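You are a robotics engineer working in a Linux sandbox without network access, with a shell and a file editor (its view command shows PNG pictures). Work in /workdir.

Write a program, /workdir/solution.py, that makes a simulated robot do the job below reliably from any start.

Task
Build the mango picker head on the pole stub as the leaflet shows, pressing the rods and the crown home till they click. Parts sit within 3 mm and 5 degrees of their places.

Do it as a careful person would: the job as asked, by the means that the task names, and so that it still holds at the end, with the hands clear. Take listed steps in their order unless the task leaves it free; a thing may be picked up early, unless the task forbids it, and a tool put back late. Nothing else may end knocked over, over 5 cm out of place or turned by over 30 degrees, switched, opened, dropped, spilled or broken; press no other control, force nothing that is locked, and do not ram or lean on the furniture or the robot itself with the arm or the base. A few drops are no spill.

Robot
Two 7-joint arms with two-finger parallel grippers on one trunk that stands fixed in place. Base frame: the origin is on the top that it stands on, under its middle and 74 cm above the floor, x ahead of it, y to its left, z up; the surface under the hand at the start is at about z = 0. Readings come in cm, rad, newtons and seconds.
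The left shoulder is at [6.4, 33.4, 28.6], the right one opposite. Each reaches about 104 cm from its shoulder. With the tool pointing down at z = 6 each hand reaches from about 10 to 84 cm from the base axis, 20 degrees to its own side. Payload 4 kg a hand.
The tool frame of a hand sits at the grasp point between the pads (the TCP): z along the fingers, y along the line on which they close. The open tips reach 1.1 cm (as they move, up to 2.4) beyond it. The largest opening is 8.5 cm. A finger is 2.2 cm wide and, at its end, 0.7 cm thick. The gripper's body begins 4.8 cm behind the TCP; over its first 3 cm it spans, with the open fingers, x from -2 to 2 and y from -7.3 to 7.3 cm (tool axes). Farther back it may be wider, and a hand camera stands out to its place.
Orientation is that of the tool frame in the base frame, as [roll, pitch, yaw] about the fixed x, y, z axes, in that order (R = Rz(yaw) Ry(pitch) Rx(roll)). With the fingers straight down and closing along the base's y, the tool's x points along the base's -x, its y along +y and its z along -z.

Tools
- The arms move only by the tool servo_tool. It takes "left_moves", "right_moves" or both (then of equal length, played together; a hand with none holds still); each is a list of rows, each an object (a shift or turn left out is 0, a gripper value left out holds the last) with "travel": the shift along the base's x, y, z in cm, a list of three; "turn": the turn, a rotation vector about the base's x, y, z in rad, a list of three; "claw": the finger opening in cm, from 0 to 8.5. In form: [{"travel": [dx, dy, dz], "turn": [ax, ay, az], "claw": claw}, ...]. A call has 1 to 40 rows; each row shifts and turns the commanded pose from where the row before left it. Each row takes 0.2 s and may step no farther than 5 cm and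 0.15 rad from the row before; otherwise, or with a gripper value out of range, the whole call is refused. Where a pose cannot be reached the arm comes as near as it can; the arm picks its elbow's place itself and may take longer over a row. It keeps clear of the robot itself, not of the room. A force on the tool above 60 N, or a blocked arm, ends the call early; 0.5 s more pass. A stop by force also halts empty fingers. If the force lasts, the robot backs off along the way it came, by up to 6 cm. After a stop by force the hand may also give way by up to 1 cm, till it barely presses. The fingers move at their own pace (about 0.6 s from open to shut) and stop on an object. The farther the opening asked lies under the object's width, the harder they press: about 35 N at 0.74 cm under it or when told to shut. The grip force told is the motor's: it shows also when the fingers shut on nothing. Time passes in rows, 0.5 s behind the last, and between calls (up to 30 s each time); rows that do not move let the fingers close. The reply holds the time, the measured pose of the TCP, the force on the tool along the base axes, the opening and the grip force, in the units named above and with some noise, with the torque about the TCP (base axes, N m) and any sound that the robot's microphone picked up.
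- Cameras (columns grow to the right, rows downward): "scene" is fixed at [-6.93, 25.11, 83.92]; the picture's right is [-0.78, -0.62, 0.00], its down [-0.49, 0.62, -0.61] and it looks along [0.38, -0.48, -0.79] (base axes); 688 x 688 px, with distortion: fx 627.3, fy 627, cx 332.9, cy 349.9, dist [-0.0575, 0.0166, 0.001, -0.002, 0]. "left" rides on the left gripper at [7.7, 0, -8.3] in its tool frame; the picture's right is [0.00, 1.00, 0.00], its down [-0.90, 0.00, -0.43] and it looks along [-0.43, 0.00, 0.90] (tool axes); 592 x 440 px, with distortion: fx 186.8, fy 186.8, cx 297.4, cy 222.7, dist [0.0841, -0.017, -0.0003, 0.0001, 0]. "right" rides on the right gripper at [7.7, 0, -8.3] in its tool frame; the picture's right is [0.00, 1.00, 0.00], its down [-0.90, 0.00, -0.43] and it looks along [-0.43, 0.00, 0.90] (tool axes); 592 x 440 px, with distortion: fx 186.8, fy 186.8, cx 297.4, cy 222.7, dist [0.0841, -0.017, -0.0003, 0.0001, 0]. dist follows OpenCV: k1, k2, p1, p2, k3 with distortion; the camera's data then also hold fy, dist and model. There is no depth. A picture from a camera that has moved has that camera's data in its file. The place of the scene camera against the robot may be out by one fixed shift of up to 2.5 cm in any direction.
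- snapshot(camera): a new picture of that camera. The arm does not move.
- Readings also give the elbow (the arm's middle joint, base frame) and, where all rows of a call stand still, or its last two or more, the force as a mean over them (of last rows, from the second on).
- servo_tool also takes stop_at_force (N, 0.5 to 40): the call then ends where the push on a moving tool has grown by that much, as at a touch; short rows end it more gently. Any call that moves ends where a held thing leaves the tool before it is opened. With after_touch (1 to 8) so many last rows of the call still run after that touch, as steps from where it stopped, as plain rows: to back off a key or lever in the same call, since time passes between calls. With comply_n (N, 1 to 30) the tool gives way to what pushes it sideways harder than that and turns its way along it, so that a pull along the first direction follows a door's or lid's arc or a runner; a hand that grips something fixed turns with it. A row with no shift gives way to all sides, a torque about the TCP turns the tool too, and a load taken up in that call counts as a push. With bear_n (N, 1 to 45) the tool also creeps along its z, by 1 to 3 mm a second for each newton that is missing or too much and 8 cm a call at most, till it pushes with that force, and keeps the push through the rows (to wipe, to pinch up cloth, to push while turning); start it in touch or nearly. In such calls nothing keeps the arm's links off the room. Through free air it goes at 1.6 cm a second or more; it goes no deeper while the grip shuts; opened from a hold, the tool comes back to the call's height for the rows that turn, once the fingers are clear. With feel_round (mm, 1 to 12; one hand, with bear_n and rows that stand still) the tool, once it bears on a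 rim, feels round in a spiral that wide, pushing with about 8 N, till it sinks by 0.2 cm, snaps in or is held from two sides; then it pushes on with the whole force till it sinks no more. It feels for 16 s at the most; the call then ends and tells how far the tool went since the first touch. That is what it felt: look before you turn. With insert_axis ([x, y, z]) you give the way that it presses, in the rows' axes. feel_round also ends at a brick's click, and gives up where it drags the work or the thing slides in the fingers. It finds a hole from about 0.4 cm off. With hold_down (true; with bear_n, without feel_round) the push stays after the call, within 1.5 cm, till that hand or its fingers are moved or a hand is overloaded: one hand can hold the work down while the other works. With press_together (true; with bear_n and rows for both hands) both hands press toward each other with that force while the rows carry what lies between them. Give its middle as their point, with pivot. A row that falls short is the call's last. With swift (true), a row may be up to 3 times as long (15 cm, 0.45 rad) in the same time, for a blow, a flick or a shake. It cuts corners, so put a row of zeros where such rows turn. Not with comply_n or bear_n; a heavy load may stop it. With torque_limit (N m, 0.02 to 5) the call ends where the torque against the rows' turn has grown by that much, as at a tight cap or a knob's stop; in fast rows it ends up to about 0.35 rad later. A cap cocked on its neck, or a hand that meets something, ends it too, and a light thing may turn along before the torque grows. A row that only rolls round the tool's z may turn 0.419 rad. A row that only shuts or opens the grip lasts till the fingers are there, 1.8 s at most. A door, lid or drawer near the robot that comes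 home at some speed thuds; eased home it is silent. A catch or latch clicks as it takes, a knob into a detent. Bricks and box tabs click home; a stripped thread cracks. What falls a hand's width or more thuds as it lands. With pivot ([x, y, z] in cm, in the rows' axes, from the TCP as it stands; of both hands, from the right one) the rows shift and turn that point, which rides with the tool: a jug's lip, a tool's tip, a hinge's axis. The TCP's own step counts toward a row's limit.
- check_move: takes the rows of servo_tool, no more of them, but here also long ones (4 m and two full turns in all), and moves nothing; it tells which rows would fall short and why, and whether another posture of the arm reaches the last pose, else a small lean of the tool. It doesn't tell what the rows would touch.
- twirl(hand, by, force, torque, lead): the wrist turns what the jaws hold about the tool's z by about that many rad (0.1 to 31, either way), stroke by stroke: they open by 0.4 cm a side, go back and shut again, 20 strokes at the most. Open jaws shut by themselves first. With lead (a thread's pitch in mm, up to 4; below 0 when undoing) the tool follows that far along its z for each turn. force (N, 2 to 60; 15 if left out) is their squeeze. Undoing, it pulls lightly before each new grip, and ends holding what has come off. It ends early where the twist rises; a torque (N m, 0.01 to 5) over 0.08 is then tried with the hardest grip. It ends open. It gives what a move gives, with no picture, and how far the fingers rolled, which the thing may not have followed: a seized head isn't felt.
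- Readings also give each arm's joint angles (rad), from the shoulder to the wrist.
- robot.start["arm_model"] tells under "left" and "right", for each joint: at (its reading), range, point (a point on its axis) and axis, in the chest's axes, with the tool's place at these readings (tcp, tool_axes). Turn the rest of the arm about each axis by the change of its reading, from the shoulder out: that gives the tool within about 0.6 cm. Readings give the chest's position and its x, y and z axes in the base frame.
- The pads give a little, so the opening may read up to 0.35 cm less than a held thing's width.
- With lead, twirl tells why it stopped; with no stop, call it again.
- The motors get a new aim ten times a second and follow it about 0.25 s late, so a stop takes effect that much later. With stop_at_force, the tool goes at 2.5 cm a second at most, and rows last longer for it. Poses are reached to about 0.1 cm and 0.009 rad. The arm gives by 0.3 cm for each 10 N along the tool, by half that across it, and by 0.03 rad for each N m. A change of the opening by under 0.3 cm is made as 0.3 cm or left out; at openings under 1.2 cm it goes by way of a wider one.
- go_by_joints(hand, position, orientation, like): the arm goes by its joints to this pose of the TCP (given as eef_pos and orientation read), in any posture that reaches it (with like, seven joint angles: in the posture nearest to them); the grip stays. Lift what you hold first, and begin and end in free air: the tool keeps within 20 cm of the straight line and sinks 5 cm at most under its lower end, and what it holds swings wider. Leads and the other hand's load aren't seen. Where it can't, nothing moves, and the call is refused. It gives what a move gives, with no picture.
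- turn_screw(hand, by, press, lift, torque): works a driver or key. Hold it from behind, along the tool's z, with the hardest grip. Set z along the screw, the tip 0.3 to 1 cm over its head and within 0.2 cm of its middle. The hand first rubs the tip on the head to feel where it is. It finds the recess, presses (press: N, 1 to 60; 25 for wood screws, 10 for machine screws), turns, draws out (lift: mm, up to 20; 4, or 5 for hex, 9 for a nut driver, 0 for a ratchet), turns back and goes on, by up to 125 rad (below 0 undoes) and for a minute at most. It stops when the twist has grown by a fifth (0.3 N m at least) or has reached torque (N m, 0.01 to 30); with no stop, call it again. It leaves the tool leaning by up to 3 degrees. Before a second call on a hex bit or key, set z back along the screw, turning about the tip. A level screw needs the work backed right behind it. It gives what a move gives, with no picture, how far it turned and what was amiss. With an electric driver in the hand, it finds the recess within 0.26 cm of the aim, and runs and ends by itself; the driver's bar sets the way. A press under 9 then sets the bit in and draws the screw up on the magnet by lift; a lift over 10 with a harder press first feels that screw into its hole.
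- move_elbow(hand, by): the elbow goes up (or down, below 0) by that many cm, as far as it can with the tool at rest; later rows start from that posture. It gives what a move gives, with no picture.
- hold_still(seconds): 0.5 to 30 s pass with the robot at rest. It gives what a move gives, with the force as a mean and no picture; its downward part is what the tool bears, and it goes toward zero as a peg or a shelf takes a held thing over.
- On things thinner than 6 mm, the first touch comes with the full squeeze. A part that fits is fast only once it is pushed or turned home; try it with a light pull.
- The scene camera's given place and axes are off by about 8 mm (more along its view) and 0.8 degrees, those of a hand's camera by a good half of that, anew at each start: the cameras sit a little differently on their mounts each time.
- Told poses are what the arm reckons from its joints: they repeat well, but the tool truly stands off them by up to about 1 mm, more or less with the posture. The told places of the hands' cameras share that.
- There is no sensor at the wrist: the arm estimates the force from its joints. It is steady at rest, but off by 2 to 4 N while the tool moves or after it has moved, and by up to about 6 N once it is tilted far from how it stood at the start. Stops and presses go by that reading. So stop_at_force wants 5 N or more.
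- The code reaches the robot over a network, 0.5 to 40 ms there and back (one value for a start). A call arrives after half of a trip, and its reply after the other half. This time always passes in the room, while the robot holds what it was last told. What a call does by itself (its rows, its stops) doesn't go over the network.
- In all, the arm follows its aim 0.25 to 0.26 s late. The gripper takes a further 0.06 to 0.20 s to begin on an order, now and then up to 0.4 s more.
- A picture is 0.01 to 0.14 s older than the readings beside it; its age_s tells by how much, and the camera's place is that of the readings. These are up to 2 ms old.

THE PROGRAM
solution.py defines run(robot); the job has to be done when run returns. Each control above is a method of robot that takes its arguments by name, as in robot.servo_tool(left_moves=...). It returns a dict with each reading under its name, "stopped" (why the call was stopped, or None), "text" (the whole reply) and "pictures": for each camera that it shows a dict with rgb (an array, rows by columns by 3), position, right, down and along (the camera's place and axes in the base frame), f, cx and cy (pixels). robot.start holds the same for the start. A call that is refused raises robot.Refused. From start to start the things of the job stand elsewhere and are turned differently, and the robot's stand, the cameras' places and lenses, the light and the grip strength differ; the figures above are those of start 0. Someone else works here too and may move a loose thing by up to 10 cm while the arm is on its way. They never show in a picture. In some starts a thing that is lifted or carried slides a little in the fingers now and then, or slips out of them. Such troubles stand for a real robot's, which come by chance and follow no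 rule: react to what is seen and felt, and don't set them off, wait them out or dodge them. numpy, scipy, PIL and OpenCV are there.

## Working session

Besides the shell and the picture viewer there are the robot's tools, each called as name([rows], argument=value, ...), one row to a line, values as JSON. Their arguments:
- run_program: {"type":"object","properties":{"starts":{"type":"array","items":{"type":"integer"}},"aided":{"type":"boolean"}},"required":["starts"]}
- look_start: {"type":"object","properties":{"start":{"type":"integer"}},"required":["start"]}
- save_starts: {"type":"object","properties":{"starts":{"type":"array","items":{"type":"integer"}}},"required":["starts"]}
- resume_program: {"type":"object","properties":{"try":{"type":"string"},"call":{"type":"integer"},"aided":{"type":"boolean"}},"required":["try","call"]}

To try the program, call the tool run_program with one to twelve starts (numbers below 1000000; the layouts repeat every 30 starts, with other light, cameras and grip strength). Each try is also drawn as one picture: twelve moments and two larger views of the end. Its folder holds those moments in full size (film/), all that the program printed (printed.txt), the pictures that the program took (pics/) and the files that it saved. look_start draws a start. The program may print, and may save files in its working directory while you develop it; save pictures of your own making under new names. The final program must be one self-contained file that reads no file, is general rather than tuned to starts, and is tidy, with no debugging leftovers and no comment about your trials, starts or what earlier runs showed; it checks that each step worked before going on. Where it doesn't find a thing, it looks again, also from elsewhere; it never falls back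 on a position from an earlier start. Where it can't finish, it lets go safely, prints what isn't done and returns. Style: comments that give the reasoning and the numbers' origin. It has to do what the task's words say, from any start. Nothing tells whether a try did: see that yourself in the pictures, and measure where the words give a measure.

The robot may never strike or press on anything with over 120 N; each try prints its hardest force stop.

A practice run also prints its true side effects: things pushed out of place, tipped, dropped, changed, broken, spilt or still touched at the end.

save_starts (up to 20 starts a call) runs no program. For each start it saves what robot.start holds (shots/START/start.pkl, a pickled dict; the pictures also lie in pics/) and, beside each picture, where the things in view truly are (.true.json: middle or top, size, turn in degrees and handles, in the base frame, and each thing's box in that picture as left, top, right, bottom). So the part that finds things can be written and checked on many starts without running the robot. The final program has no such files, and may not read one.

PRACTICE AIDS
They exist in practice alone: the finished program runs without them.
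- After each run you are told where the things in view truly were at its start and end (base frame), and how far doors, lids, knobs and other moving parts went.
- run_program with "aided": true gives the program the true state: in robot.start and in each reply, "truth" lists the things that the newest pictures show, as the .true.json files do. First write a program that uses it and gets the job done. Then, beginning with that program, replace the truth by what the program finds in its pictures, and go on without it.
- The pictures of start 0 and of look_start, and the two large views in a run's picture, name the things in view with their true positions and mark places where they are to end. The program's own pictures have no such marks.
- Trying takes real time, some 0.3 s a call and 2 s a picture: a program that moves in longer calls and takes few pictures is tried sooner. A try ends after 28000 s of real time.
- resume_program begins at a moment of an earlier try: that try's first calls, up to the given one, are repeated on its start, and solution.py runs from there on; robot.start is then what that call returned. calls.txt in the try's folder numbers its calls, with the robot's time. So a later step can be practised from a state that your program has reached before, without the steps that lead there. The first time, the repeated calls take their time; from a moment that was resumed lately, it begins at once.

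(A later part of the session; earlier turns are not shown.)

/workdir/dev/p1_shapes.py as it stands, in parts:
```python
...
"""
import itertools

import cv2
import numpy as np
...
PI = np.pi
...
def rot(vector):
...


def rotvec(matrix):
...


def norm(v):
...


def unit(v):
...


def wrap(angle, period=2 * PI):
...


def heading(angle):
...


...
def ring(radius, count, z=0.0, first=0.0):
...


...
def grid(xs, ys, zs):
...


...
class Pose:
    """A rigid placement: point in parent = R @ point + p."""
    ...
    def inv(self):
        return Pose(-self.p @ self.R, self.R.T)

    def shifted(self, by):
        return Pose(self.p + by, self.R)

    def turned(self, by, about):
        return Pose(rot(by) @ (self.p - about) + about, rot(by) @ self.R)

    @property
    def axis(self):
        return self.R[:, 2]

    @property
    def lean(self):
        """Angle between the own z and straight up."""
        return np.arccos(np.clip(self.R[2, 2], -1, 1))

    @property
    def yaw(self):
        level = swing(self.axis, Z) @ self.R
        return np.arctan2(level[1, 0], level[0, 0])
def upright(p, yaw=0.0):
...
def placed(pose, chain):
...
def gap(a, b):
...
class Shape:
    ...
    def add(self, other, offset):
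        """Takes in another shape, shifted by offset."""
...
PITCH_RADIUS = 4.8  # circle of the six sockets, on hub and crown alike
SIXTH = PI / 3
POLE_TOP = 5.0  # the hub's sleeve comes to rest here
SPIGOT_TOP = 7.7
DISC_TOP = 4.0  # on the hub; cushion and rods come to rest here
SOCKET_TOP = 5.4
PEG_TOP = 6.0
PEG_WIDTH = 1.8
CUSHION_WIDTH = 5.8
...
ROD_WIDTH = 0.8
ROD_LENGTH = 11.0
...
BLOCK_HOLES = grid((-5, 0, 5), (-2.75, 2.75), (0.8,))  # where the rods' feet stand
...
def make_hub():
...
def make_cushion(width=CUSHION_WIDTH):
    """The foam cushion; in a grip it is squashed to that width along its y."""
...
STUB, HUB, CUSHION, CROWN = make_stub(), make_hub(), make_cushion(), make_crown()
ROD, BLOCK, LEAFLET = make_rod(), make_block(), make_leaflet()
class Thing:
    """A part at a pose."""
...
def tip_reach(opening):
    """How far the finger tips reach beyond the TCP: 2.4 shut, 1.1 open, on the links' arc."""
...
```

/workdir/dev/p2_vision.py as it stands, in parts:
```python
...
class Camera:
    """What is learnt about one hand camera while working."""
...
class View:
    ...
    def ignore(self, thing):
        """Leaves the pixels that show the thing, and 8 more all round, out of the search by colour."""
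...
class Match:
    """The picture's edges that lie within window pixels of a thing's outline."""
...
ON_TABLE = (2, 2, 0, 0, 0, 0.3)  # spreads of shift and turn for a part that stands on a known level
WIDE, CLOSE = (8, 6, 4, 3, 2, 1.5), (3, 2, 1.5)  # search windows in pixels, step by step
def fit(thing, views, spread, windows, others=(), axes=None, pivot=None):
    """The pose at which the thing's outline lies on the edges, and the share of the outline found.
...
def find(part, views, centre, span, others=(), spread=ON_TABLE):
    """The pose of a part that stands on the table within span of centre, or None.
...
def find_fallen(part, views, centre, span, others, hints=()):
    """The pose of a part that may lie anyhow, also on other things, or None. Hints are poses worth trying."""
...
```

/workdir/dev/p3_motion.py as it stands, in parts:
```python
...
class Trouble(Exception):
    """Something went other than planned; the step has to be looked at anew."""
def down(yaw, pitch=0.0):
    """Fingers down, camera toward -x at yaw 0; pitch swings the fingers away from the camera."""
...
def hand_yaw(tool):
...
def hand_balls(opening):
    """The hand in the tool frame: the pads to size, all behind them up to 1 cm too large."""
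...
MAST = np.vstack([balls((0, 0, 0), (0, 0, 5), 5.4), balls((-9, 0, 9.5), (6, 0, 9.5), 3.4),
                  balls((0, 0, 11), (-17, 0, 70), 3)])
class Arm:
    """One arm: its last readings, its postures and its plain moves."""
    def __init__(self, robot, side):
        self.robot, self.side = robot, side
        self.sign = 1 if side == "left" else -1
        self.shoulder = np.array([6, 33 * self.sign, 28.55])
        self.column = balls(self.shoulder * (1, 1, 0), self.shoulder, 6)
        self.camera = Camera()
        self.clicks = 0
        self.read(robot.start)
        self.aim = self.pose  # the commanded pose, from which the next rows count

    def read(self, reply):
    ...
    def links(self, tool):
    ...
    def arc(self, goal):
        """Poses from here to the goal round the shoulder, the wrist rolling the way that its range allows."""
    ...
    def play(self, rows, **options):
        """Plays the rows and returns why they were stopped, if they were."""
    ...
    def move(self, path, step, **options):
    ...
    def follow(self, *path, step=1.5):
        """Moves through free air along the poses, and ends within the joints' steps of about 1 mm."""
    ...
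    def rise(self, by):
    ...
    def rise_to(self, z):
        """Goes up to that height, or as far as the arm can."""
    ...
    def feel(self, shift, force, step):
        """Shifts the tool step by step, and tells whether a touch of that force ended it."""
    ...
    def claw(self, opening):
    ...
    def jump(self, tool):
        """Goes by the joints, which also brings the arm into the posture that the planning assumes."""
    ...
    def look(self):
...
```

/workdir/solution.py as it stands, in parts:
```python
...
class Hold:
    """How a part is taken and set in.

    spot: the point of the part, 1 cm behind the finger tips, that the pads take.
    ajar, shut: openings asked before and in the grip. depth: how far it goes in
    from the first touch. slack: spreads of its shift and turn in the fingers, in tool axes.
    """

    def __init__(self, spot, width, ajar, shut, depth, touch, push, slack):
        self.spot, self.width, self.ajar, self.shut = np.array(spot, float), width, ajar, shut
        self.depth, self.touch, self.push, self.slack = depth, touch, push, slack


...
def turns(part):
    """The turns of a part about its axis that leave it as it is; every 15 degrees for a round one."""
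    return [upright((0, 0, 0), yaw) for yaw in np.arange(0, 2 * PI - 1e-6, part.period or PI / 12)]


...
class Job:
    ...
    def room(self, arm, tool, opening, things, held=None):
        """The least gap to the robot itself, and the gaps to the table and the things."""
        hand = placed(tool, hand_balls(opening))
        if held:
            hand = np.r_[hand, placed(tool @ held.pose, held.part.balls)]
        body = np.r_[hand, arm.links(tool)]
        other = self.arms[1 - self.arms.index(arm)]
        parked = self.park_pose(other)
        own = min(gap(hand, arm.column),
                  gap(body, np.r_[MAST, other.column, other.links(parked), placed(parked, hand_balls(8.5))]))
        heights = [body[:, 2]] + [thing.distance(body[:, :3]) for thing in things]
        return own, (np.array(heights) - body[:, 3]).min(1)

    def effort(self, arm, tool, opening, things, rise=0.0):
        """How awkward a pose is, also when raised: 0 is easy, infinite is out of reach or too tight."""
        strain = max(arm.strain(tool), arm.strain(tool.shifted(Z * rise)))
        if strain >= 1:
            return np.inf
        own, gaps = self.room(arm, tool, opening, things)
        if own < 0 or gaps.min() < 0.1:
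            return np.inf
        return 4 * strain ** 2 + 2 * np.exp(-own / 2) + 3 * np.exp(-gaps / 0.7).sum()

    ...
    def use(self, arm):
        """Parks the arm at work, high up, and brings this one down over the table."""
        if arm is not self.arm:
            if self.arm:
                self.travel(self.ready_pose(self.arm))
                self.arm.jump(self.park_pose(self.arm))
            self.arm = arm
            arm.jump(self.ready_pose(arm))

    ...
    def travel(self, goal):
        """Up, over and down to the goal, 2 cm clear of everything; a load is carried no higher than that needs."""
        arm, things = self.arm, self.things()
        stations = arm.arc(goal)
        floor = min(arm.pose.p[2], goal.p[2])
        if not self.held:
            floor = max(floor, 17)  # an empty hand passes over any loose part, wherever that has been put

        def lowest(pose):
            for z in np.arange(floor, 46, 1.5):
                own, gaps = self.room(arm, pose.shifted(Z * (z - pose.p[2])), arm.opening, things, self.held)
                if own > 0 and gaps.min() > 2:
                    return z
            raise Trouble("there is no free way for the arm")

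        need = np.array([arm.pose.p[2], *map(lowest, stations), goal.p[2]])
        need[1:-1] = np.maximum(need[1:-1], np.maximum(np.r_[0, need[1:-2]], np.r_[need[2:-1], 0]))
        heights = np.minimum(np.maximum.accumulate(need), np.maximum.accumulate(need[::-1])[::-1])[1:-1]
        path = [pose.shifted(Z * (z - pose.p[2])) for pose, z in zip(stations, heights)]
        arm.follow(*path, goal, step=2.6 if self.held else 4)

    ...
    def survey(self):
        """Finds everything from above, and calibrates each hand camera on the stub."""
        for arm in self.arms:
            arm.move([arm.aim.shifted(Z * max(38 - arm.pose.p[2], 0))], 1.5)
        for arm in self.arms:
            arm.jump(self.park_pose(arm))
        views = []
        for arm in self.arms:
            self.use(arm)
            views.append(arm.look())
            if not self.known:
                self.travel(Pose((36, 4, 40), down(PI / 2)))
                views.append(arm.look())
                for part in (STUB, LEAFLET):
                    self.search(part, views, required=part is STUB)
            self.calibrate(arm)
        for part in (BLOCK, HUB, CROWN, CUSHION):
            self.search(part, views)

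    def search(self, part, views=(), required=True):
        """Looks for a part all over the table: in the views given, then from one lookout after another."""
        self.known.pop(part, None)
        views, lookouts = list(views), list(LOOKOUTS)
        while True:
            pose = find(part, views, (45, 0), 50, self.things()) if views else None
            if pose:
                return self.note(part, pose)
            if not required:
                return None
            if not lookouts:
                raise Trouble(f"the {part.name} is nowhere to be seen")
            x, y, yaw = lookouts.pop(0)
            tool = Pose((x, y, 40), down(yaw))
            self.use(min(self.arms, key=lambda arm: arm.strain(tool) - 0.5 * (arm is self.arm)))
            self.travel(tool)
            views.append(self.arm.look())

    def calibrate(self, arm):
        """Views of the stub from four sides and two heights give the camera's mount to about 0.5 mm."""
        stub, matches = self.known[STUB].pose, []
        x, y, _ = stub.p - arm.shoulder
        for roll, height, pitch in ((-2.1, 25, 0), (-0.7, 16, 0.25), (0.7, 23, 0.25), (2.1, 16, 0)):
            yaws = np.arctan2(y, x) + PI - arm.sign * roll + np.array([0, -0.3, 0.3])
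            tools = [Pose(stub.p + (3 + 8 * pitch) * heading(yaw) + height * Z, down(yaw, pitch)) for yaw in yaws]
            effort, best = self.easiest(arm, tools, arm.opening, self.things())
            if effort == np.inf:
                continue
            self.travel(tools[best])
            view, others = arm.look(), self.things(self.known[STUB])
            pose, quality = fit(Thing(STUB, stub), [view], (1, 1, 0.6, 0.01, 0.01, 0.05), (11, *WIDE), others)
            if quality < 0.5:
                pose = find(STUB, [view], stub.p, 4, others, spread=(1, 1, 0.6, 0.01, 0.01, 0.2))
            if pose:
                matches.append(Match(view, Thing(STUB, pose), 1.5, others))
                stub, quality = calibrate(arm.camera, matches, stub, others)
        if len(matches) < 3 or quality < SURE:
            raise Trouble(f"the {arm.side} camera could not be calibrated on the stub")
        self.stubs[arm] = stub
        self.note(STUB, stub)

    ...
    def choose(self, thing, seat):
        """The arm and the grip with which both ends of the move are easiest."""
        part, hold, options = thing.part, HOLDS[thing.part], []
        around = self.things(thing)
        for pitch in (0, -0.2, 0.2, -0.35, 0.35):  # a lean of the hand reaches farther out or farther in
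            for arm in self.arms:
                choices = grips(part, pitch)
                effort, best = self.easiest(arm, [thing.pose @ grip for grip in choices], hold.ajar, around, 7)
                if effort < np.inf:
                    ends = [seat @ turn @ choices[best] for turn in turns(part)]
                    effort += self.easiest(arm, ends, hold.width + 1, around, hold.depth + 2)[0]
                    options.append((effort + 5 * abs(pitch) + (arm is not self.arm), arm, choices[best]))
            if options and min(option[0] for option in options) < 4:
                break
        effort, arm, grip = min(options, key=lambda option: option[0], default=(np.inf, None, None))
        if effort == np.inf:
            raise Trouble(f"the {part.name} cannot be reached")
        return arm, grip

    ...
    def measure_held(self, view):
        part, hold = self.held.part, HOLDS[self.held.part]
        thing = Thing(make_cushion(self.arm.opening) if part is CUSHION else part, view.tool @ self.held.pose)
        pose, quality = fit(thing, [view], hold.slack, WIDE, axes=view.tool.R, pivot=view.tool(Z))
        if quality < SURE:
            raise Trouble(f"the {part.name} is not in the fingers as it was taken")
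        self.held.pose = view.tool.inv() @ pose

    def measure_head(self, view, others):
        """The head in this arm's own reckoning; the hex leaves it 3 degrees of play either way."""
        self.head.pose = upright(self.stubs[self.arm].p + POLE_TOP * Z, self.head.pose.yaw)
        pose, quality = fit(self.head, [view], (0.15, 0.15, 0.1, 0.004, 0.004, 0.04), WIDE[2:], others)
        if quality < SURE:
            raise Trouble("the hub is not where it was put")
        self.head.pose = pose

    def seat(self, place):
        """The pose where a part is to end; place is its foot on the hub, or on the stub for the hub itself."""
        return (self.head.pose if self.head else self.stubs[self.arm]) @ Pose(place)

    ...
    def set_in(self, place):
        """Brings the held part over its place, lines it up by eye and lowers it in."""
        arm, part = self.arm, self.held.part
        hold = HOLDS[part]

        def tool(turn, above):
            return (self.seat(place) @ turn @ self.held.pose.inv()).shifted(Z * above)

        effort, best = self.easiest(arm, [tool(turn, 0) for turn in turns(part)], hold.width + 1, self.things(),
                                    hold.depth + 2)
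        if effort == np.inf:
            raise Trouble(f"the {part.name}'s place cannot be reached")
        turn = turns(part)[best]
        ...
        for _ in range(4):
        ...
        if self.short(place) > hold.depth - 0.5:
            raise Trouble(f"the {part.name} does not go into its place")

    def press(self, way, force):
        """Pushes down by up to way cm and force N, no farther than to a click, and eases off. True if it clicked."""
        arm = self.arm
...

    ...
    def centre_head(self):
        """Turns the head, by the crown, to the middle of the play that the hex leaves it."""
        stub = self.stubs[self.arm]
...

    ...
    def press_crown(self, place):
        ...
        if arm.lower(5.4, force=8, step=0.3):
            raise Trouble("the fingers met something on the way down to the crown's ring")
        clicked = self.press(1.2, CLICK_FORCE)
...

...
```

```bash
cd /workdir/dev && cat > p4_task.py <<'EOF'


# -------------------------------------------------------------------- task

@dataclass
class Hold:
    """How a part is taken and set in."""

    spot: tuple  # the point of the part that the pads take, 1 cm behind their tips
    width: float  # of the part there
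    ajar: float  # the opening on the way to it
    shut: float  # the opening asked in the grip
    pitches: tuple  # leans of the hand against the part, to reach farther or to keep clear of things
    slack: tuple  # spreads of the part's shift and turn in the fingers, in tool axes
    depth: float  # how far it goes in from the first touch
    touch: float  # the force that tells a rim from the friction of going in
    push: float  # the most that it is pressed with in the grip
    sag: float = 0  # how much lower it hangs if it swings round in the fingers


CLICK_FORCE = 36  # push fits take up to 30 N, and the reading may be 4 N off
PITCHES = (0, -0.2, 0.2, -0.35, 0.35)
HOLDS = {
    HUB: Hold((0, 0, 5.55), PEG_WIDTH, 3.4, 0, PITCHES, (0.3, 0.15, 0.3, 0.01, 0.08, 0.05),
              SPIGOT_TOP - POLE_TOP, 9, 12),
    # The foam gives about 18 N for each cm that it is squeezed.
    CUSHION: Hold((0, 0, 2.3), CUSHION_WIDTH, 7.6, 4.7, (*PITCHES, -0.55, 0.55, -0.75, 0.75), (0.3, 0.15, 0.3, 0, 0, 0),
                  PEG_TOP - DISC_TOP, 14, 16),
    ROD: Hold((0, 0, 9.0), ROD_WIDTH, 2.4, 0, (*PITCHES, 0.6, 0.8, 1.0, 1.25, 1.5), (0.15, 0.15, 0.3, 0.004, 0.03, 0),
              SOCKET_TOP - DISC_TOP, 9, CLICK_FORCE),
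    # The ring is wider than the jaws, so one finger is taken, with the camera over the crown's middle.
    CROWN: Hold((4.7, 0, 3.3), 0.75, 2.4, 0, (*PITCHES, -0.55, -0.75), (0.3, 0.15, 0.3, 0.02, 0.08, 0.03),
                CROWN_DEPTH, 9, 8, sag=7.5),
}
STEPS = [(HUB, Z * POLE_TOP), (CUSHION, Z * DISC_TOP), *((ROD, foot) for foot in ring(PITCH_RADIUS, 6, DISC_TOP)),
         (CROWN, Z * (DISC_TOP + ROD_LENGTH - CROWN_DEPTH))]  # each part and its foot's place on the stub or the hub
GIVE = 0.03  # cm that the arm gives for each N along the tool
SURE = 0.25  # share of a near thing's outline that must lie on edges; chance gives under 0.2
LOOKOUT = 32  # at this height the fingers pass over the leaflet and over the finished head
QUARTERS = grid((25, 60), (-22, 22), (0,))  # 25 cm round these covers all that the arms reach
TRIES = 6


def turns(part):
    """The turns of a part about its axis that leave it as it is; every 15 degrees for a round one."""
    return [upright((0, 0, 0), yaw) for yaw in np.arange(0, 2 * PI - 1e-6, part.period or PI / 12)]


def lies_flat(thing):
    return thing.part is ROD and thing.pose.lean > 1.35


def grips(thing, pitch):
    """The tool's poses, in the thing's frame, for taking it."""
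    hold, R = HOLDS[thing.part], down(0, pitch)
    grip = Pose(hold.spot - R[:, 2] * (tip_reach(hold.width) - 1), R)
    if lies_flat(thing):  # the pads, 2.2 wide, get only 0.3 under the middle of a lying rod
        return [grip.shifted(-X * (np.sin(pitch) + 1.1 * np.cos(pitch) - 0.3))]
    return [turn @ grip for turn in turns(CROWN if thing.part is CROWN else ROD)]


def backed(part, tool):
    """The pose from which the tool goes straight in for a grip: the tips are 2.5 cm short of the part's top."""
    return tool.shifted(-tool.axis * (part.height - HOLDS[part].spot[2] + 3.5 + 4 * norm(tool.axis[:2])))


def apart(a, b):
    """The distance and the angle between two poses."""
    return norm(a.p - b.p), norm(rotvec(a.R @ b.R.T))


class Job:
    def __init__(self, robot):
        self.arms = [Arm(robot, "right"), Arm(robot, "left")]
        self.arm = None  # the arm at work; the other is parked
        self.scene = []  # all that stands on the table, as last seen
        self.stock = {}  # the rods that stand in the block, each with its hole
        self.stubs = {}  # the stub's pose as each arm reckons it; they differ by a mm or two
        self.head = None  # the hub on the stub, with all that has been set in
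        self.work = None  # the thing that the step at hand is about
        self.held = None  # its pose in the tool frame while it is in the fingers
        self.homes = {}  # for each part, where it was last taken from its stand, and the tool's pose then
        self.goal = None  # of the last way travelled
        self.shunned = []  # goals after which this step went wrong

    # -- what stands where

    def first(self, part):
        return next((thing for thing in self.scene if thing.part is part), None)

    def things(self, *but):
        return [thing for thing in self.scene if thing not in but]

    def note(self, thing, pose):
        """Keeps a new pose, turned as like the last as the symmetry allows; a leaning round thing has its y level."""
        part = thing.part
        turn = wrap(thing.pose.yaw - pose.yaw) if thing.pose else 0
        if part.period:
            turn -= wrap(turn, part.period)
        elif pose.lean > 0.1:
            turn = np.arctan2(pose.axis[1], pose.axis[0]) - pose.yaw
        thing.pose = pose @ upright((0, 0, 0), turn)
        if thing not in self.scene:
            self.scene.insert(0, thing)
        if part is BLOCK:
            for rod, hole in self.stock.items():
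                rod.pose = thing.pose @ Pose(hole)

    def seat(self, place):
        """The pose where a part is to end; place is its foot on the hub, or on the stub for the hub itself."""
        return (self.head.pose if self.head else self.stubs[self.arm]) @ Pose(place)

    def clicks(self):
        return sum(arm.clicks for arm in self.arms)

    # -- moving

    def room(self, arm, tool, opening, things, load=None):
        """The least gap to the robot itself, and the gaps to the table and the things."""
        hand = placed(tool, hand_balls(opening))
        if load is not None:
            hand = np.r_[hand, load]
        body = np.r_[hand, arm.links(tool)]
        other = self.arms[1 - self.arms.index(arm)]
        own = min(gap(hand, arm.column), gap(body, np.r_[MAST, other.column, other.parked]))
        heights = [body[:, 2]] + [thing.distance(body[:, :3]) for thing in things]
        return own, (np.array(heights) - body[:, 3]).min(1)

    def effort(self, arm, tool, opening, things, rise=0.0):
        """How awkward a pose is, also when raised: 0 is easy, infinite is out of reach or too tight."""
        strain = max(arm.strain(tool), arm.strain(tool.shifted(Z * rise)))
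        if strain >= 1:
            return np.inf
        own, gaps = self.room(arm, tool, opening, things)
        if own < 0 or gaps.min() < 0.05:
            return np.inf
        shunned = sum(distance < 12 and angle < 0.3 for distance, angle in (apart(tool, old) for old in self.shunned))
        return (4 * strain ** 2 + 2 * np.exp(-own / 2) + 3 * np.exp(-gaps / 0.7).sum() + shunned
                + 0.1 * apart(tool, arm.pose)[1])

    def easiest(self, arm, tools, opening, things, rise=0.0):
        """The effort and the index of the easiest of the tool's poses."""
        efforts = [self.effort(arm, tool, opening, things, rise) for tool in tools]
        return min(efforts), int(np.argmin(efforts))

    def use(self, arm):
        """Parks the arm at work, high up, and brings this one down over the table."""
        if arm is not self.arm:
            if self.arm:
                self.travel(self.arm.ready)
                self.arm.jump(self.arm.park)
            self.arm = arm
        if norm(arm.pose.p - arm.park.p) < 5:
            arm.jump(arm.ready)

    def load(self, tool):
        """The held thing as balls, with those where it would hang if it swung round."""
        if not self.held:
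            return None
        carried = placed(tool @ self.held, self.work.part.balls)
        hanging = carried.copy()
        hanging[:, 2] = np.maximum(carried[:, 2] - HOLDS[self.work.part].sag, np.minimum(carried[:, 2], 3.1))
        return np.r_[carried, hanging, (carried + hanging) / 2]

    def travel(self, goal):
        """Up, over and down to the goal, 2 cm clear of everything; a load is carried no higher than that needs."""
        arm, self.goal = self.arm, goal
        stations = arm.arc(goal)
        floor = min(arm.pose.p[2], goal.p[2])
        if not self.held:
            floor = max(floor, 17)  # an empty hand passes over any loose part, wherever that has been put

        def lowest(pose):
            for z in np.arange(floor, 46, 1.5):
                tool = pose.shifted(Z * (z - pose.p[2]))
                own, gaps = self.room(arm, tool, arm.opening, self.scene, self.load(tool))
                if own > 0 and gaps.min() > 2:
                    return z
            raise Trouble("there is no free way for the arm")

        need = np.array([arm.pose.p[2], *map(lowest, stations), goal.p[2]])
        need[1:-1] = np.maximum(need[1:-1], np.maximum(np.r_[0, need[1:-2]], np.r_[need[2:-1], 0]))
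        heights = np.minimum(np.maximum.accumulate(need), np.maximum.accumulate(need[::-1])[::-1])[1:-1]
        path = [pose.shifted(Z * (z - pose.p[2])) for pose, z in zip(stations, heights)]
        arm.follow(*path, goal, step=2.6 if self.held else 4)

    def stand_over(self, point, opening, yaws):
        """Brings the empty hand to the point, fingers down, at the easiest yaw; the other hand if need be."""
        tools = [Pose(point, down(yaw)) for yaw in yaws]
        for arm in sorted(self.arms, key=lambda arm: arm is not self.arm):
            effort, best = self.easiest(arm, tools, opening, self.scene, 5)
            if effort < np.inf:
                self.use(arm)
                arm.claw(opening)
                return self.travel(tools[best])
        raise Trouble("no hand gets over the head")

    def circle(self, spot, radius, heights, pitches=(0, 0, 0, 0)):
        """Takes the camera round a spot at about that radius, and yields a view from each side that it reaches."""
        arm = self.arm
        x, y, _ = spot - arm.shoulder
        for roll, height, pitch in zip((-2.1, -0.7, 0.7, 2.1), heights, pitches):
            out = 7.7 + 8 * pitch - radius  # the camera sits 7.7 beside the TCP and 8.3 behind it
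            tools = [Pose(spot * (1, 1, 0) + out * heading(yaw) + height * Z, down(yaw, pitch))
                     for yaw in np.arctan2(y, x) + PI - arm.sign * roll + np.array([0, -0.3, 0.3])]
            effort, best = self.easiest(arm, tools, arm.opening, self.scene)
            if effort < np.inf:
                self.travel(tools[best])
                yield arm.look()

    # -- finding

    def survey(self):
        """Finds everything from above, and calibrates each hand camera on the stub."""
        for arm in self.arms:
            arm.rise_to(38)
        for arm in self.arms:
            arm.jump(arm.park)
        right, left = self.arms
        self.use(right)
        views = [right.look()]
        self.travel(Pose((36, 4, 40), down(PI / 2)))
        views.append(right.look())
        self.discover(STUB, views)
        leaflet = find(LEAFLET, views, (45, 0), 50, self.scene)
        if leaflet:
            self.note(Thing(LEAFLET, None), leaflet)
        self.calibrate(right)
        self.use(left)
        views.append(left.look())
        self.calibrate(left)
        block = self.discover(BLOCK, views)
        self.stock = {Thing(ROD, block.pose @ Pose(hole)): hole for hole in BLOCK_HOLES}
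        self.scene += self.stock
        for part in (HUB, CROWN, CUSHION):
            self.discover(part, views)

    def discover(self, part, views):
        """Finds a part anywhere on the table: in these views, or else by looking closer."""
        thing, pose = Thing(part, None), find(part, views, (45, 0), 50, self.scene)
        if pose:
            self.note(thing, pose)
        else:
            self.search(thing)
        return thing

    def search(self, thing):
        """Looks for a thing round where it was last, and then in each quarter of the table."""
        part, hints = thing.part, [thing.pose] if thing.pose else []
        last = thing.middle if thing.pose else np.array([40.0, 0, 0])
        self.arm.rise_to(LOOKOUT)
        for spot in [last, *sorted(QUARTERS, key=lambda quarter: norm(quarter - last))]:
            centre = np.clip(spot, (28, -25, LOOKOUT), (50, 25, LOOKOUT))  # where the wrist can roll all the way round
            self.use(min(self.arms, key=lambda arm: norm(centre - arm.shoulder) - 25 * (arm is self.arm)))
            views = list(self.circle(centre, 12, [LOOKOUT] * 4))
            if not views:
                continue
            self.refresh(views, thing)
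            others = self.things(thing, *(self.stock if part is BLOCK else ()))
            if part in HOLDS:
                for view, other in itertools.product(views, others):
                    if other.part is LEAFLET:  # its drawings have the parts' colours
                        view.ignore(other)
                pose = find_fallen(part, views, spot, 25, others, hints)
            else:
                pose = find(part, views, spot, 25, others)
            if pose:
                if thing in self.stock and norm(pose.p - thing.pose.p) > 1:
                    del self.stock[thing]
                return self.note(thing, pose)
        raise Trouble(f"the {part.name} is nowhere to be seen")

    def calibrate(self, arm):
        """Views of the stub from four sides and two heights give the camera's mount to about 0.5 mm."""
        self.use(arm)
        stub = self.first(STUB)
        others = self.things(stub)
        for lift in (0, 3):
            matches, arm.camera.mount = [], np.zeros(6)
            for view in self.circle(stub.pose.p, 4.7, np.array([25, 16, 23, 16]) + lift, (0, 0.25, 0.25, 0)):
                pose, quality = fit(stub, [view], (1, 1, 0.6, 0.01, 0.01, 0.05), (11, *WIDE), others)
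                if quality < 0.5:
                    pose = find(STUB, [view], stub.pose.p, 4, others, spread=(1, 1, 0.6, 0.01, 0.01, 0.2))
                if pose:
                    matches.append(Match(view, Thing(STUB, pose), 1.5, others))
                    pose, quality = calibrate(arm.camera, matches, stub.pose, others)
                    self.note(stub, pose)
            if len(matches) >= 3 and quality > 0.35:
                self.stubs[arm] = stub.pose
                return
        raise Trouble(f"the {arm.side} camera could not be calibrated on the stub")

    def track(self, thing, views, doubt=0.5):
        """Measures a loose thing near where it was last seen, and tells whether it is there.

        Someone may have moved it by 10 cm: with less than doubt of its outline in place it is looked for that far.
        """
        others = self.things(thing)
        if thing in self.stock:  # the holes leave a rod room to lean by 3 degrees
            pose, quality = fit(thing, views, (0.05, 0.05, 0, 0.02, 0.02, 0), WIDE[2:], others, pivot=thing.pose.p)
        else:
            pose, quality = fit(thing, views, ON_TABLE, WIDE, others)
        if quality < doubt and thing.part is not ROD and thing.pose.lean < 0.01 and abs(thing.pose.p[2]) < 0.01:
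            pose = find(thing.part, views, thing.pose.p, 13, [other for other in others if other.part is not ROD])
        elif quality < SURE:
            pose = None
        if pose:
            self.note(thing, pose)
        return bool(pose)

    def refresh(self, views, but):
        """Follows the other loose things that these views show well."""
        for thing in self.things(but):
            if thing.part in (HUB, CUSHION, CROWN, BLOCK) and norm(thing.middle - views[0].tool.p) < 42:
                near = [view for view in views if Match(view, thing, 1.5, self.things(thing)).visible.mean() > 0.4]
                if near:
                    self.track(thing, near, SURE)

    # -- taking

    def free_way(self, arm, thing, tool):
        """Whether the hand can come down, and then go in along its fingers, for that grip."""
        start = backed(thing.part, tool)
        way = [tool, Pose((tool.p + start.p) / 2, tool.R), *(start.shifted(Z * z) for z in range(0, 12, 2))]
        return all(self.effort(arm, pose, HOLDS[thing.part].ajar, self.things(thing)) < np.inf for pose in way)

    def choose(self, thing, seat):
        """The arm and the grip with which both ends of the move are easiest."""
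        part, hold, around = thing.part, HOLDS[thing.part], self.things(thing)
        poses = [thing.pose]
        if lies_flat(thing):  # either end may become its top
            poses.append(thing.pose @ Pose(Z * ROD_LENGTH, rot(X * PI)))
        least, best = np.inf, None
        for pitch, pose, arm in itertools.product(hold.pitches, poses, self.arms):
            extra = 5 * abs(pitch) + (arm is not self.arm)
            if extra >= least:
                continue
            choices = grips(thing, pitch)
            efforts = np.array([self.effort(arm, pose @ grip, hold.ajar, around, 13) for grip in choices]) + extra
            for k in np.argsort(efforts):
                if efforts[k] < least and self.free_way(arm, thing, pose @ choices[k]):
                    ends = [seat @ turn @ choices[k] for turn in turns(part)]
                    total = efforts[k] + self.easiest(arm, ends, hold.width + 1, around, hold.depth + 2 + hold.sag)[0]
                    if total < least:
                        least, best = total, (arm, choices[k], pose)
                    break
        if not best:
            self.scene.append(self.scene.pop(self.scene.index(thing)))  # other rods may be what is in the way
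            raise Trouble(f"the {part.name} cannot be reached")
        arm, grip, thing.pose = best
        return arm, grip

    def approach(self, thing, seat):
        """Stands the hand before the thing till two looks in a row show it at one place; returns the pose of the grip."""
        planned = last = None
        for _ in range(10):
            if not planned:
                arm, grip = self.choose(thing, seat)
                planned, last = thing.pose @ grip, None
                self.use(arm)
                arm.claw(HOLDS[thing.part].ajar)
                self.travel(backed(thing.part, planned))
            views = [arm.look()]
            self.refresh(views, thing)
            lost = next((sought for sought in [self.first(BLOCK)] * (thing in self.stock) + [thing]
                         if not self.track(sought, views)), None)
            if lost:
                self.search(lost)
            tool = thing.pose @ grip
            distance, angle = apart(tool, planned)
            if lost or distance > 1.5 or angle > 0.3 or not self.free_way(arm, thing, tool):
                planned = None
                continue
            arm.follow(backed(thing.part, tool))
            if last and norm(tool.p - last.p) < 0.2:
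                return tool
            last = tool
        raise Trouble(f"the {thing.part.name} does not keep still")

    def gripping(self):
        hold = HOLDS[self.work.part]
        return hold.shut + 0.3 < self.arm.opening < hold.width + 0.3

    def take(self, thing, seat):
        """Picks the thing up, and lifts it free."""
        part, hold = thing.part, HOLDS[thing.part]
        tool = self.approach(thing, seat)
        arm = self.arm
        free = not arm.feel(tool.p + 0.3 * Z * lies_flat(thing) - arm.aim.p, force=8, step=0.3)
        if free and lies_flat(thing):  # the pads shut 1 mm over what the rod lies on
            arm.feel(-0.8 * Z, force=6, step=0.1)
            arm.rise(0.1)
        if free:
            arm.claw(hold.shut)
        if not (free and self.gripping()):
            arm.claw(hold.ajar)
            arm.follow(backed(part, tool))
            raise Trouble(f"the fingers did not get hold of the {part.name}")
        if thing in self.stock or abs(thing.pose.p[2]) + thing.pose.lean < 0.02:
            self.homes[part] = upright(thing.pose.p, thing.pose.yaw), arm.pose
        if part is CUSHION:  # it is squashed along the line on which the fingers close
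            x, y, _ = arm.pose.R[:, 1] @ thing.pose.R
            thing.pose = thing.pose @ upright((0, 0, 0), np.arctan2(-x, y))
        self.held = arm.pose.inv() @ thing.pose
        self.scene.remove(thing)
        self.stock.pop(thing, None)
        arm.rise(4.5 if part is ROD and thing.pose.lean < 0.2 else 2)
        for _ in range(12 if self.head else 0):  # from under the hub's disc there is no way up
            load = placed(self.head.pose.inv() @ arm.pose @ self.held, part.balls)
            if not np.any((load[:, 2] < DISC_TOP) & (norm(load[:, :2]) - load[:, 3] < HUB.radius + 0.3)):
                break
            arm.follow(arm.aim.shifted(unit((arm.pose.p - self.head.pose.p) * (1, 1, 0))))

    # -- setting in

    def measure_held(self, view):
        """Measures the thing in the fingers, where it may have slid, and tells whether it is found there."""
        part = self.work.part
        thing = Thing(make_cushion(self.arm.opening) if part is CUSHION else part, view.tool @ self.held)
        pose, quality = fit(thing, [view], HOLDS[part].slack, WIDE, axes=view.tool.R, pivot=view.tool(Z))
        if quality >= SURE:
            self.held = view.tool.inv() @ pose
        return quality >= SURE

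    def measure_head(self, view, *more):
        """The head in this arm's own reckoning; the hex leaves it 3 degrees of play either way."""
        if self.head:
            self.head.pose = upright(self.stubs[self.arm].p + POLE_TOP * Z, self.head.pose.yaw)
            pose, quality = fit(self.head, [view], (0.15, 0.15, 0.1, 0.004, 0.004, 0.04), WIDE[2:],
                                [*self.things(self.head), *more])
            if quality < SURE:
                raise Trouble("the hub is not where it was put")
            self.head.pose = pose

    def short(self, place):
        """How far the held thing still stands above its seat."""
        return (self.arm.pose @ self.held).p[2] - self.seat(place).p[2]

    def set_in(self, place):
        """Brings the held thing over its place, lines it up by eye and lowers it in."""
        arm, part, clicks = self.arm, self.work.part, self.clicks()
        hold = HOLDS[part]

        def tool(turn, above):
            return (self.seat(place) @ turn @ self.held.inv()).shifted(Z * above)

        effort, best = self.easiest(arm, [tool(turn, 0) for turn in turns(part)], hold.width + 1, self.scene,
                                    hold.depth + 2 + hold.sag)
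        if effort == np.inf:
            raise Trouble(f"the {part.name}'s place cannot be reached")
        turn = turns(part)[best]
        self.travel(tool(turn, hold.depth + 1.8 + hold.sag))
        for _ in range(5):
            view = arm.look()
            if not self.measure_held(view):
                raise Trouble(f"the {part.name} is not in the fingers as it was taken")
            self.measure_head(view, Thing(part, view.tool @ self.held))
            distance, angle = apart(tool(turn, hold.depth + 1.6), arm.pose)
            lined_up = distance < 0.45 and angle < 0.04
            arm.follow(tool(turn, hold.depth + (0.5 if lined_up else 1.6)))
            if lined_up:
                break
        if arm.feel(-Z * (hold.depth + 0.3), hold.touch, step=0.1) and self.short(place) > hold.depth - 0.5:
            arm.play([{"travel": [0, 0, 0]}], bear_n=hold.touch + 3, feel_round=3, insert_axis=[0, 0, -1])
        if self.short(place) > hold.depth - 0.5 and self.clicks() == clicks:
            raise Trouble(f"the {part.name} does not go into its place")
        if self.clicks() == clicks:
            self.press(max(self.short(place), 0) + 0.5, hold.push)
        if part is CROWN:
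            self.centre_head()
        self.let_go(self.seat(place))

    def press(self, way, force):
        """Pushes down by up to way cm and force N, no farther than to a click, and eases off."""
        arm = self.arm
        clicks, bottom = arm.clicks, arm.pose.p[2] - way
        for _ in range(int((way + GIVE * force) / 0.2) + 3):
            if arm.clicks > clicks or arm.force[2] > force - 3 or arm.pose.p[2] < bottom:
                break
            if arm.move([arm.aim.shifted(-0.2 * Z)], 0.1):
                break
        arm.move([Pose(np.r_[arm.aim.p[:2], arm.pose.p[2]], arm.aim.R)], 0.5)

    def centre_head(self):
        """Turns the head, by the crown, to the middle of the play that the hex leaves it."""
        stub = self.stubs[self.arm]
        turn = Z * wrap(stub.yaw - self.head.pose.yaw, SIXTH)
        self.arm.move([self.arm.aim.turned(turn, stub.p)], 0.1, stop_at_force=8)
        self.head.pose = self.head.pose.turned(turn, stub.p)

    def let_go(self, pose):
        """Opens the fingers and lifts them clear of the thing, which should now stand at that pose."""
        part, self.held = self.work.part, None
        self.note(self.work, pose)
        self.arm.claw(HOLDS[part].width + 1.2)
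        self.arm.rise(part.height - HOLDS[part].spot[2] + 3.5)

    def in_place(self, thing, place):
        """Whether the thing has entered its place, so that a straight push would take it home."""
        offset = thing.pose.p - self.seat(place).p
        return norm(offset[:2]) < 0.7 and -0.5 < offset[2] < HOLDS[thing.part].depth - 0.5 and thing.pose.lean < 0.3

    def see_home(self, thing, place, clicks):
        """Checks by eye and ear that the thing is home, and presses it with the finger tips while it is not."""
        part = thing.part
        for presses in range(3):
            if presses:
                self.press_on(thing, place)
            view = self.arm.look()
            self.measure_head(view)
            if presses:
                thing.pose = self.seat(place)
            pose, quality = fit(thing, [view], (0.1, 0.1, 0.3, 0.02, 0.02, 0.03), WIDE[2:], self.things(thing),
                                pivot=thing.pose.p)
            if quality < SURE:
                raise Trouble(f"the {part.name} is not at its place")
            self.note(thing, pose)
            offset = pose.p - self.seat(place).p
            # One picture tells a height to 2 mm; after a click or a firm press it only has to bear that out.
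            clicked = self.clicks() > clicks
            level = offset[2] < (0.45 if clicked or presses else 0.25) and norm(offset[:2]) < 0.3 and pose.lean < 0.07
            if level and (clicked or part in (HUB, CUSHION)):
                return
        raise Trouble(f"the {part.name} does not go home")

    def press_on(self, thing, place):
        """Presses a thing home with the shut finger tips, or the crown with the open ones on both sides of its ring."""
        part, seat = thing.part, self.seat(place)
        opening, top = (8.5, 1.8) if part is CROWN else (0, part.height)
        above = max(thing.pose.p[2] - seat.p[2], 0) + part.radius * np.sin(thing.pose.lean) + 0.8
        middle = seat.p if part is CROWN else thing.pose(Z * part.height)
        point = np.r_[middle[:2], seat.p[2] + part.height + above + tip_reach(opening)]
        self.stand_over(point, opening, seat.yaw + SIXTH * np.arange(6))  # between the crown's fingers
        if top < part.height and self.arm.feel(-Z * (part.height - top), force=8, step=0.3):
            self.arm.follow(self.goal)
            raise Trouble("the fingers met something on the way down to the crown's ring")
        self.press(above + 0.4, CLICK_FORCE if part is CROWN else HOLDS[part].push)
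        self.arm.rise(part.height - top + 2.5)

    # -- putting mishaps right

    def put_back(self):
        """Sets the held thing down where it was taken from."""
        arm, part = self.arm, self.work.part
        hold, (home, taken_at) = HOLDS[part], self.homes[part]
        if hold.sag and not self.measure_held(arm.look()):
            # It hangs at some angle up to a quarter turn; set down as if halfway, it comes to stand from any of them.
            self.held = self.held.turned(Y * 0.7, Z * (tip_reach(hold.width) - 1))
        tools = [home @ turn @ self.held.inv() for turn in turns(part)]
        effort, best = self.easiest(arm, tools, hold.width + 1, self.scene, hold.sag + 4)
        self.travel((tools[best] if effort < np.inf else taken_at).shifted(Z * (hold.sag + 4)))
        arm.feel(-Z * (hold.sag + 4.3), force=8, step=0.2)
        self.let_go(home)

    def recover(self, keep):
        """Gets the hand free after a mishap and finds the thing anew; with keep, one still in the fingers stays there."""
        arm, hold = self.arm, HOLDS[self.work.part]
        if self.held and self.gripping():
            arm.rise(hold.depth + 1)
            if keep:
                return
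            self.put_back()
        elif self.held:
            self.work.pose, self.held = arm.pose @ self.held, None
            arm.claw(hold.width + 1.2)
        self.search(self.work)

    def fit_part(self, part, place):
        """One step of the leaflet; after a mishap it is taken up again from where things are then."""
        clicks, pressed, kept = self.clicks(), False, False
        self.work, self.shunned = self.first(part), []
        for tries in range(TRIES):
            try:
                if tries:
                    kept = not kept and bool(self.held) and self.gripping()
                    self.recover(keep=kept)
                # What is fast on the hub must not be pulled at, for the hub would come off with it.
                fast = part is CUSHION or self.clicks() > clicks
                if not self.held and self.in_place(self.work, place) and (fast or not pressed):
                    top = self.work.pose(Z * part.height)
                    self.stand_over(top + Z * (tip_reach(2) + 2.5), 2, SIXTH * np.arange(6))
                else:
                    if not self.held:
                        self.work = self.first(part)
                        self.take(self.work, self.seat(place))
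                    self.set_in(place)
                pressed = True
                self.see_home(self.work, place, clicks)
                break
            except Trouble as trouble:
                print(f"Mishap with the {part.name}: {trouble}")
                self.shunned.append(self.goal)
        else:
            raise Trouble(f"the {part.name} could not be fitted in {TRIES} tries")
        self.scene.remove(self.work)
        if self.head:
            self.head.part.add(part, place)
        else:
            self.head = Thing(make_hub(), self.seat(place))
            self.scene.append(self.head)

    def withdraw(self):
        """Puts down what is still held, and takes the hand up and away."""
        if self.held and self.gripping():
            self.put_back()
        if self.arm:
            self.held = None
            self.arm.rise_to(LOOKOUT)
            self.travel(self.arm.ready)


def run(robot):
    job, steps = Job(robot), list(STEPS)
    try:
        job.survey()
        while steps:
            job.fit_part(*steps[0])
            steps.pop(0)
        print("The picker head is built; the six rods and the crown clicked.")
    except Trouble as trouble:
        print(f"Stopped: {trouble}. Not fitted:", ", ".join(part.name for part, _ in steps))
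    try:
        job.withdraw()
    except Trouble as trouble:
        print("The hand could not be taken away:", trouble)
EOF
python3 - <<'EOF'
m=open('/workdir/dev/p3_motion.py').read()
m=m.replace('''        self.camera = Camera()
        self.clicks = 0
''','''        self.ready = Pose((36, 16 * self.sign, 40), down(-self.sign * PI / 2))  # over the table, looking across it
        self.park = Pose((55, 27 * self.sign, 75), rot(-Y * 1.05) @ down(PI))  # high enough for the other to pass
        self.parked = np.r_[self.links(self.park), placed(self.park, hand_balls(8.5))]
        self.camera = Camera()
        self.clicks = 0
''')
m=m.replace('''    @property
    def yaw(self):
        return hand_yaw(self.pose)

''','')
open('/workdir/dev/p3_motion.py','w').write(m)
p=open('/workdir/dev/p1_shapes.py').read()
p=p.replace("import itertools\n","import itertools\nfrom dataclasses import dataclass\n")
open('/workdir/dev/p1_shapes.py','w').write(p)
EOF
awk 'length>120 {print FILENAME": "FNR": "length}' p[1-4]_[a-uw-z]*.py p2_vision.py
```

```text
p4_task.py: 354: 122
p4_task.py: 556: 122
```

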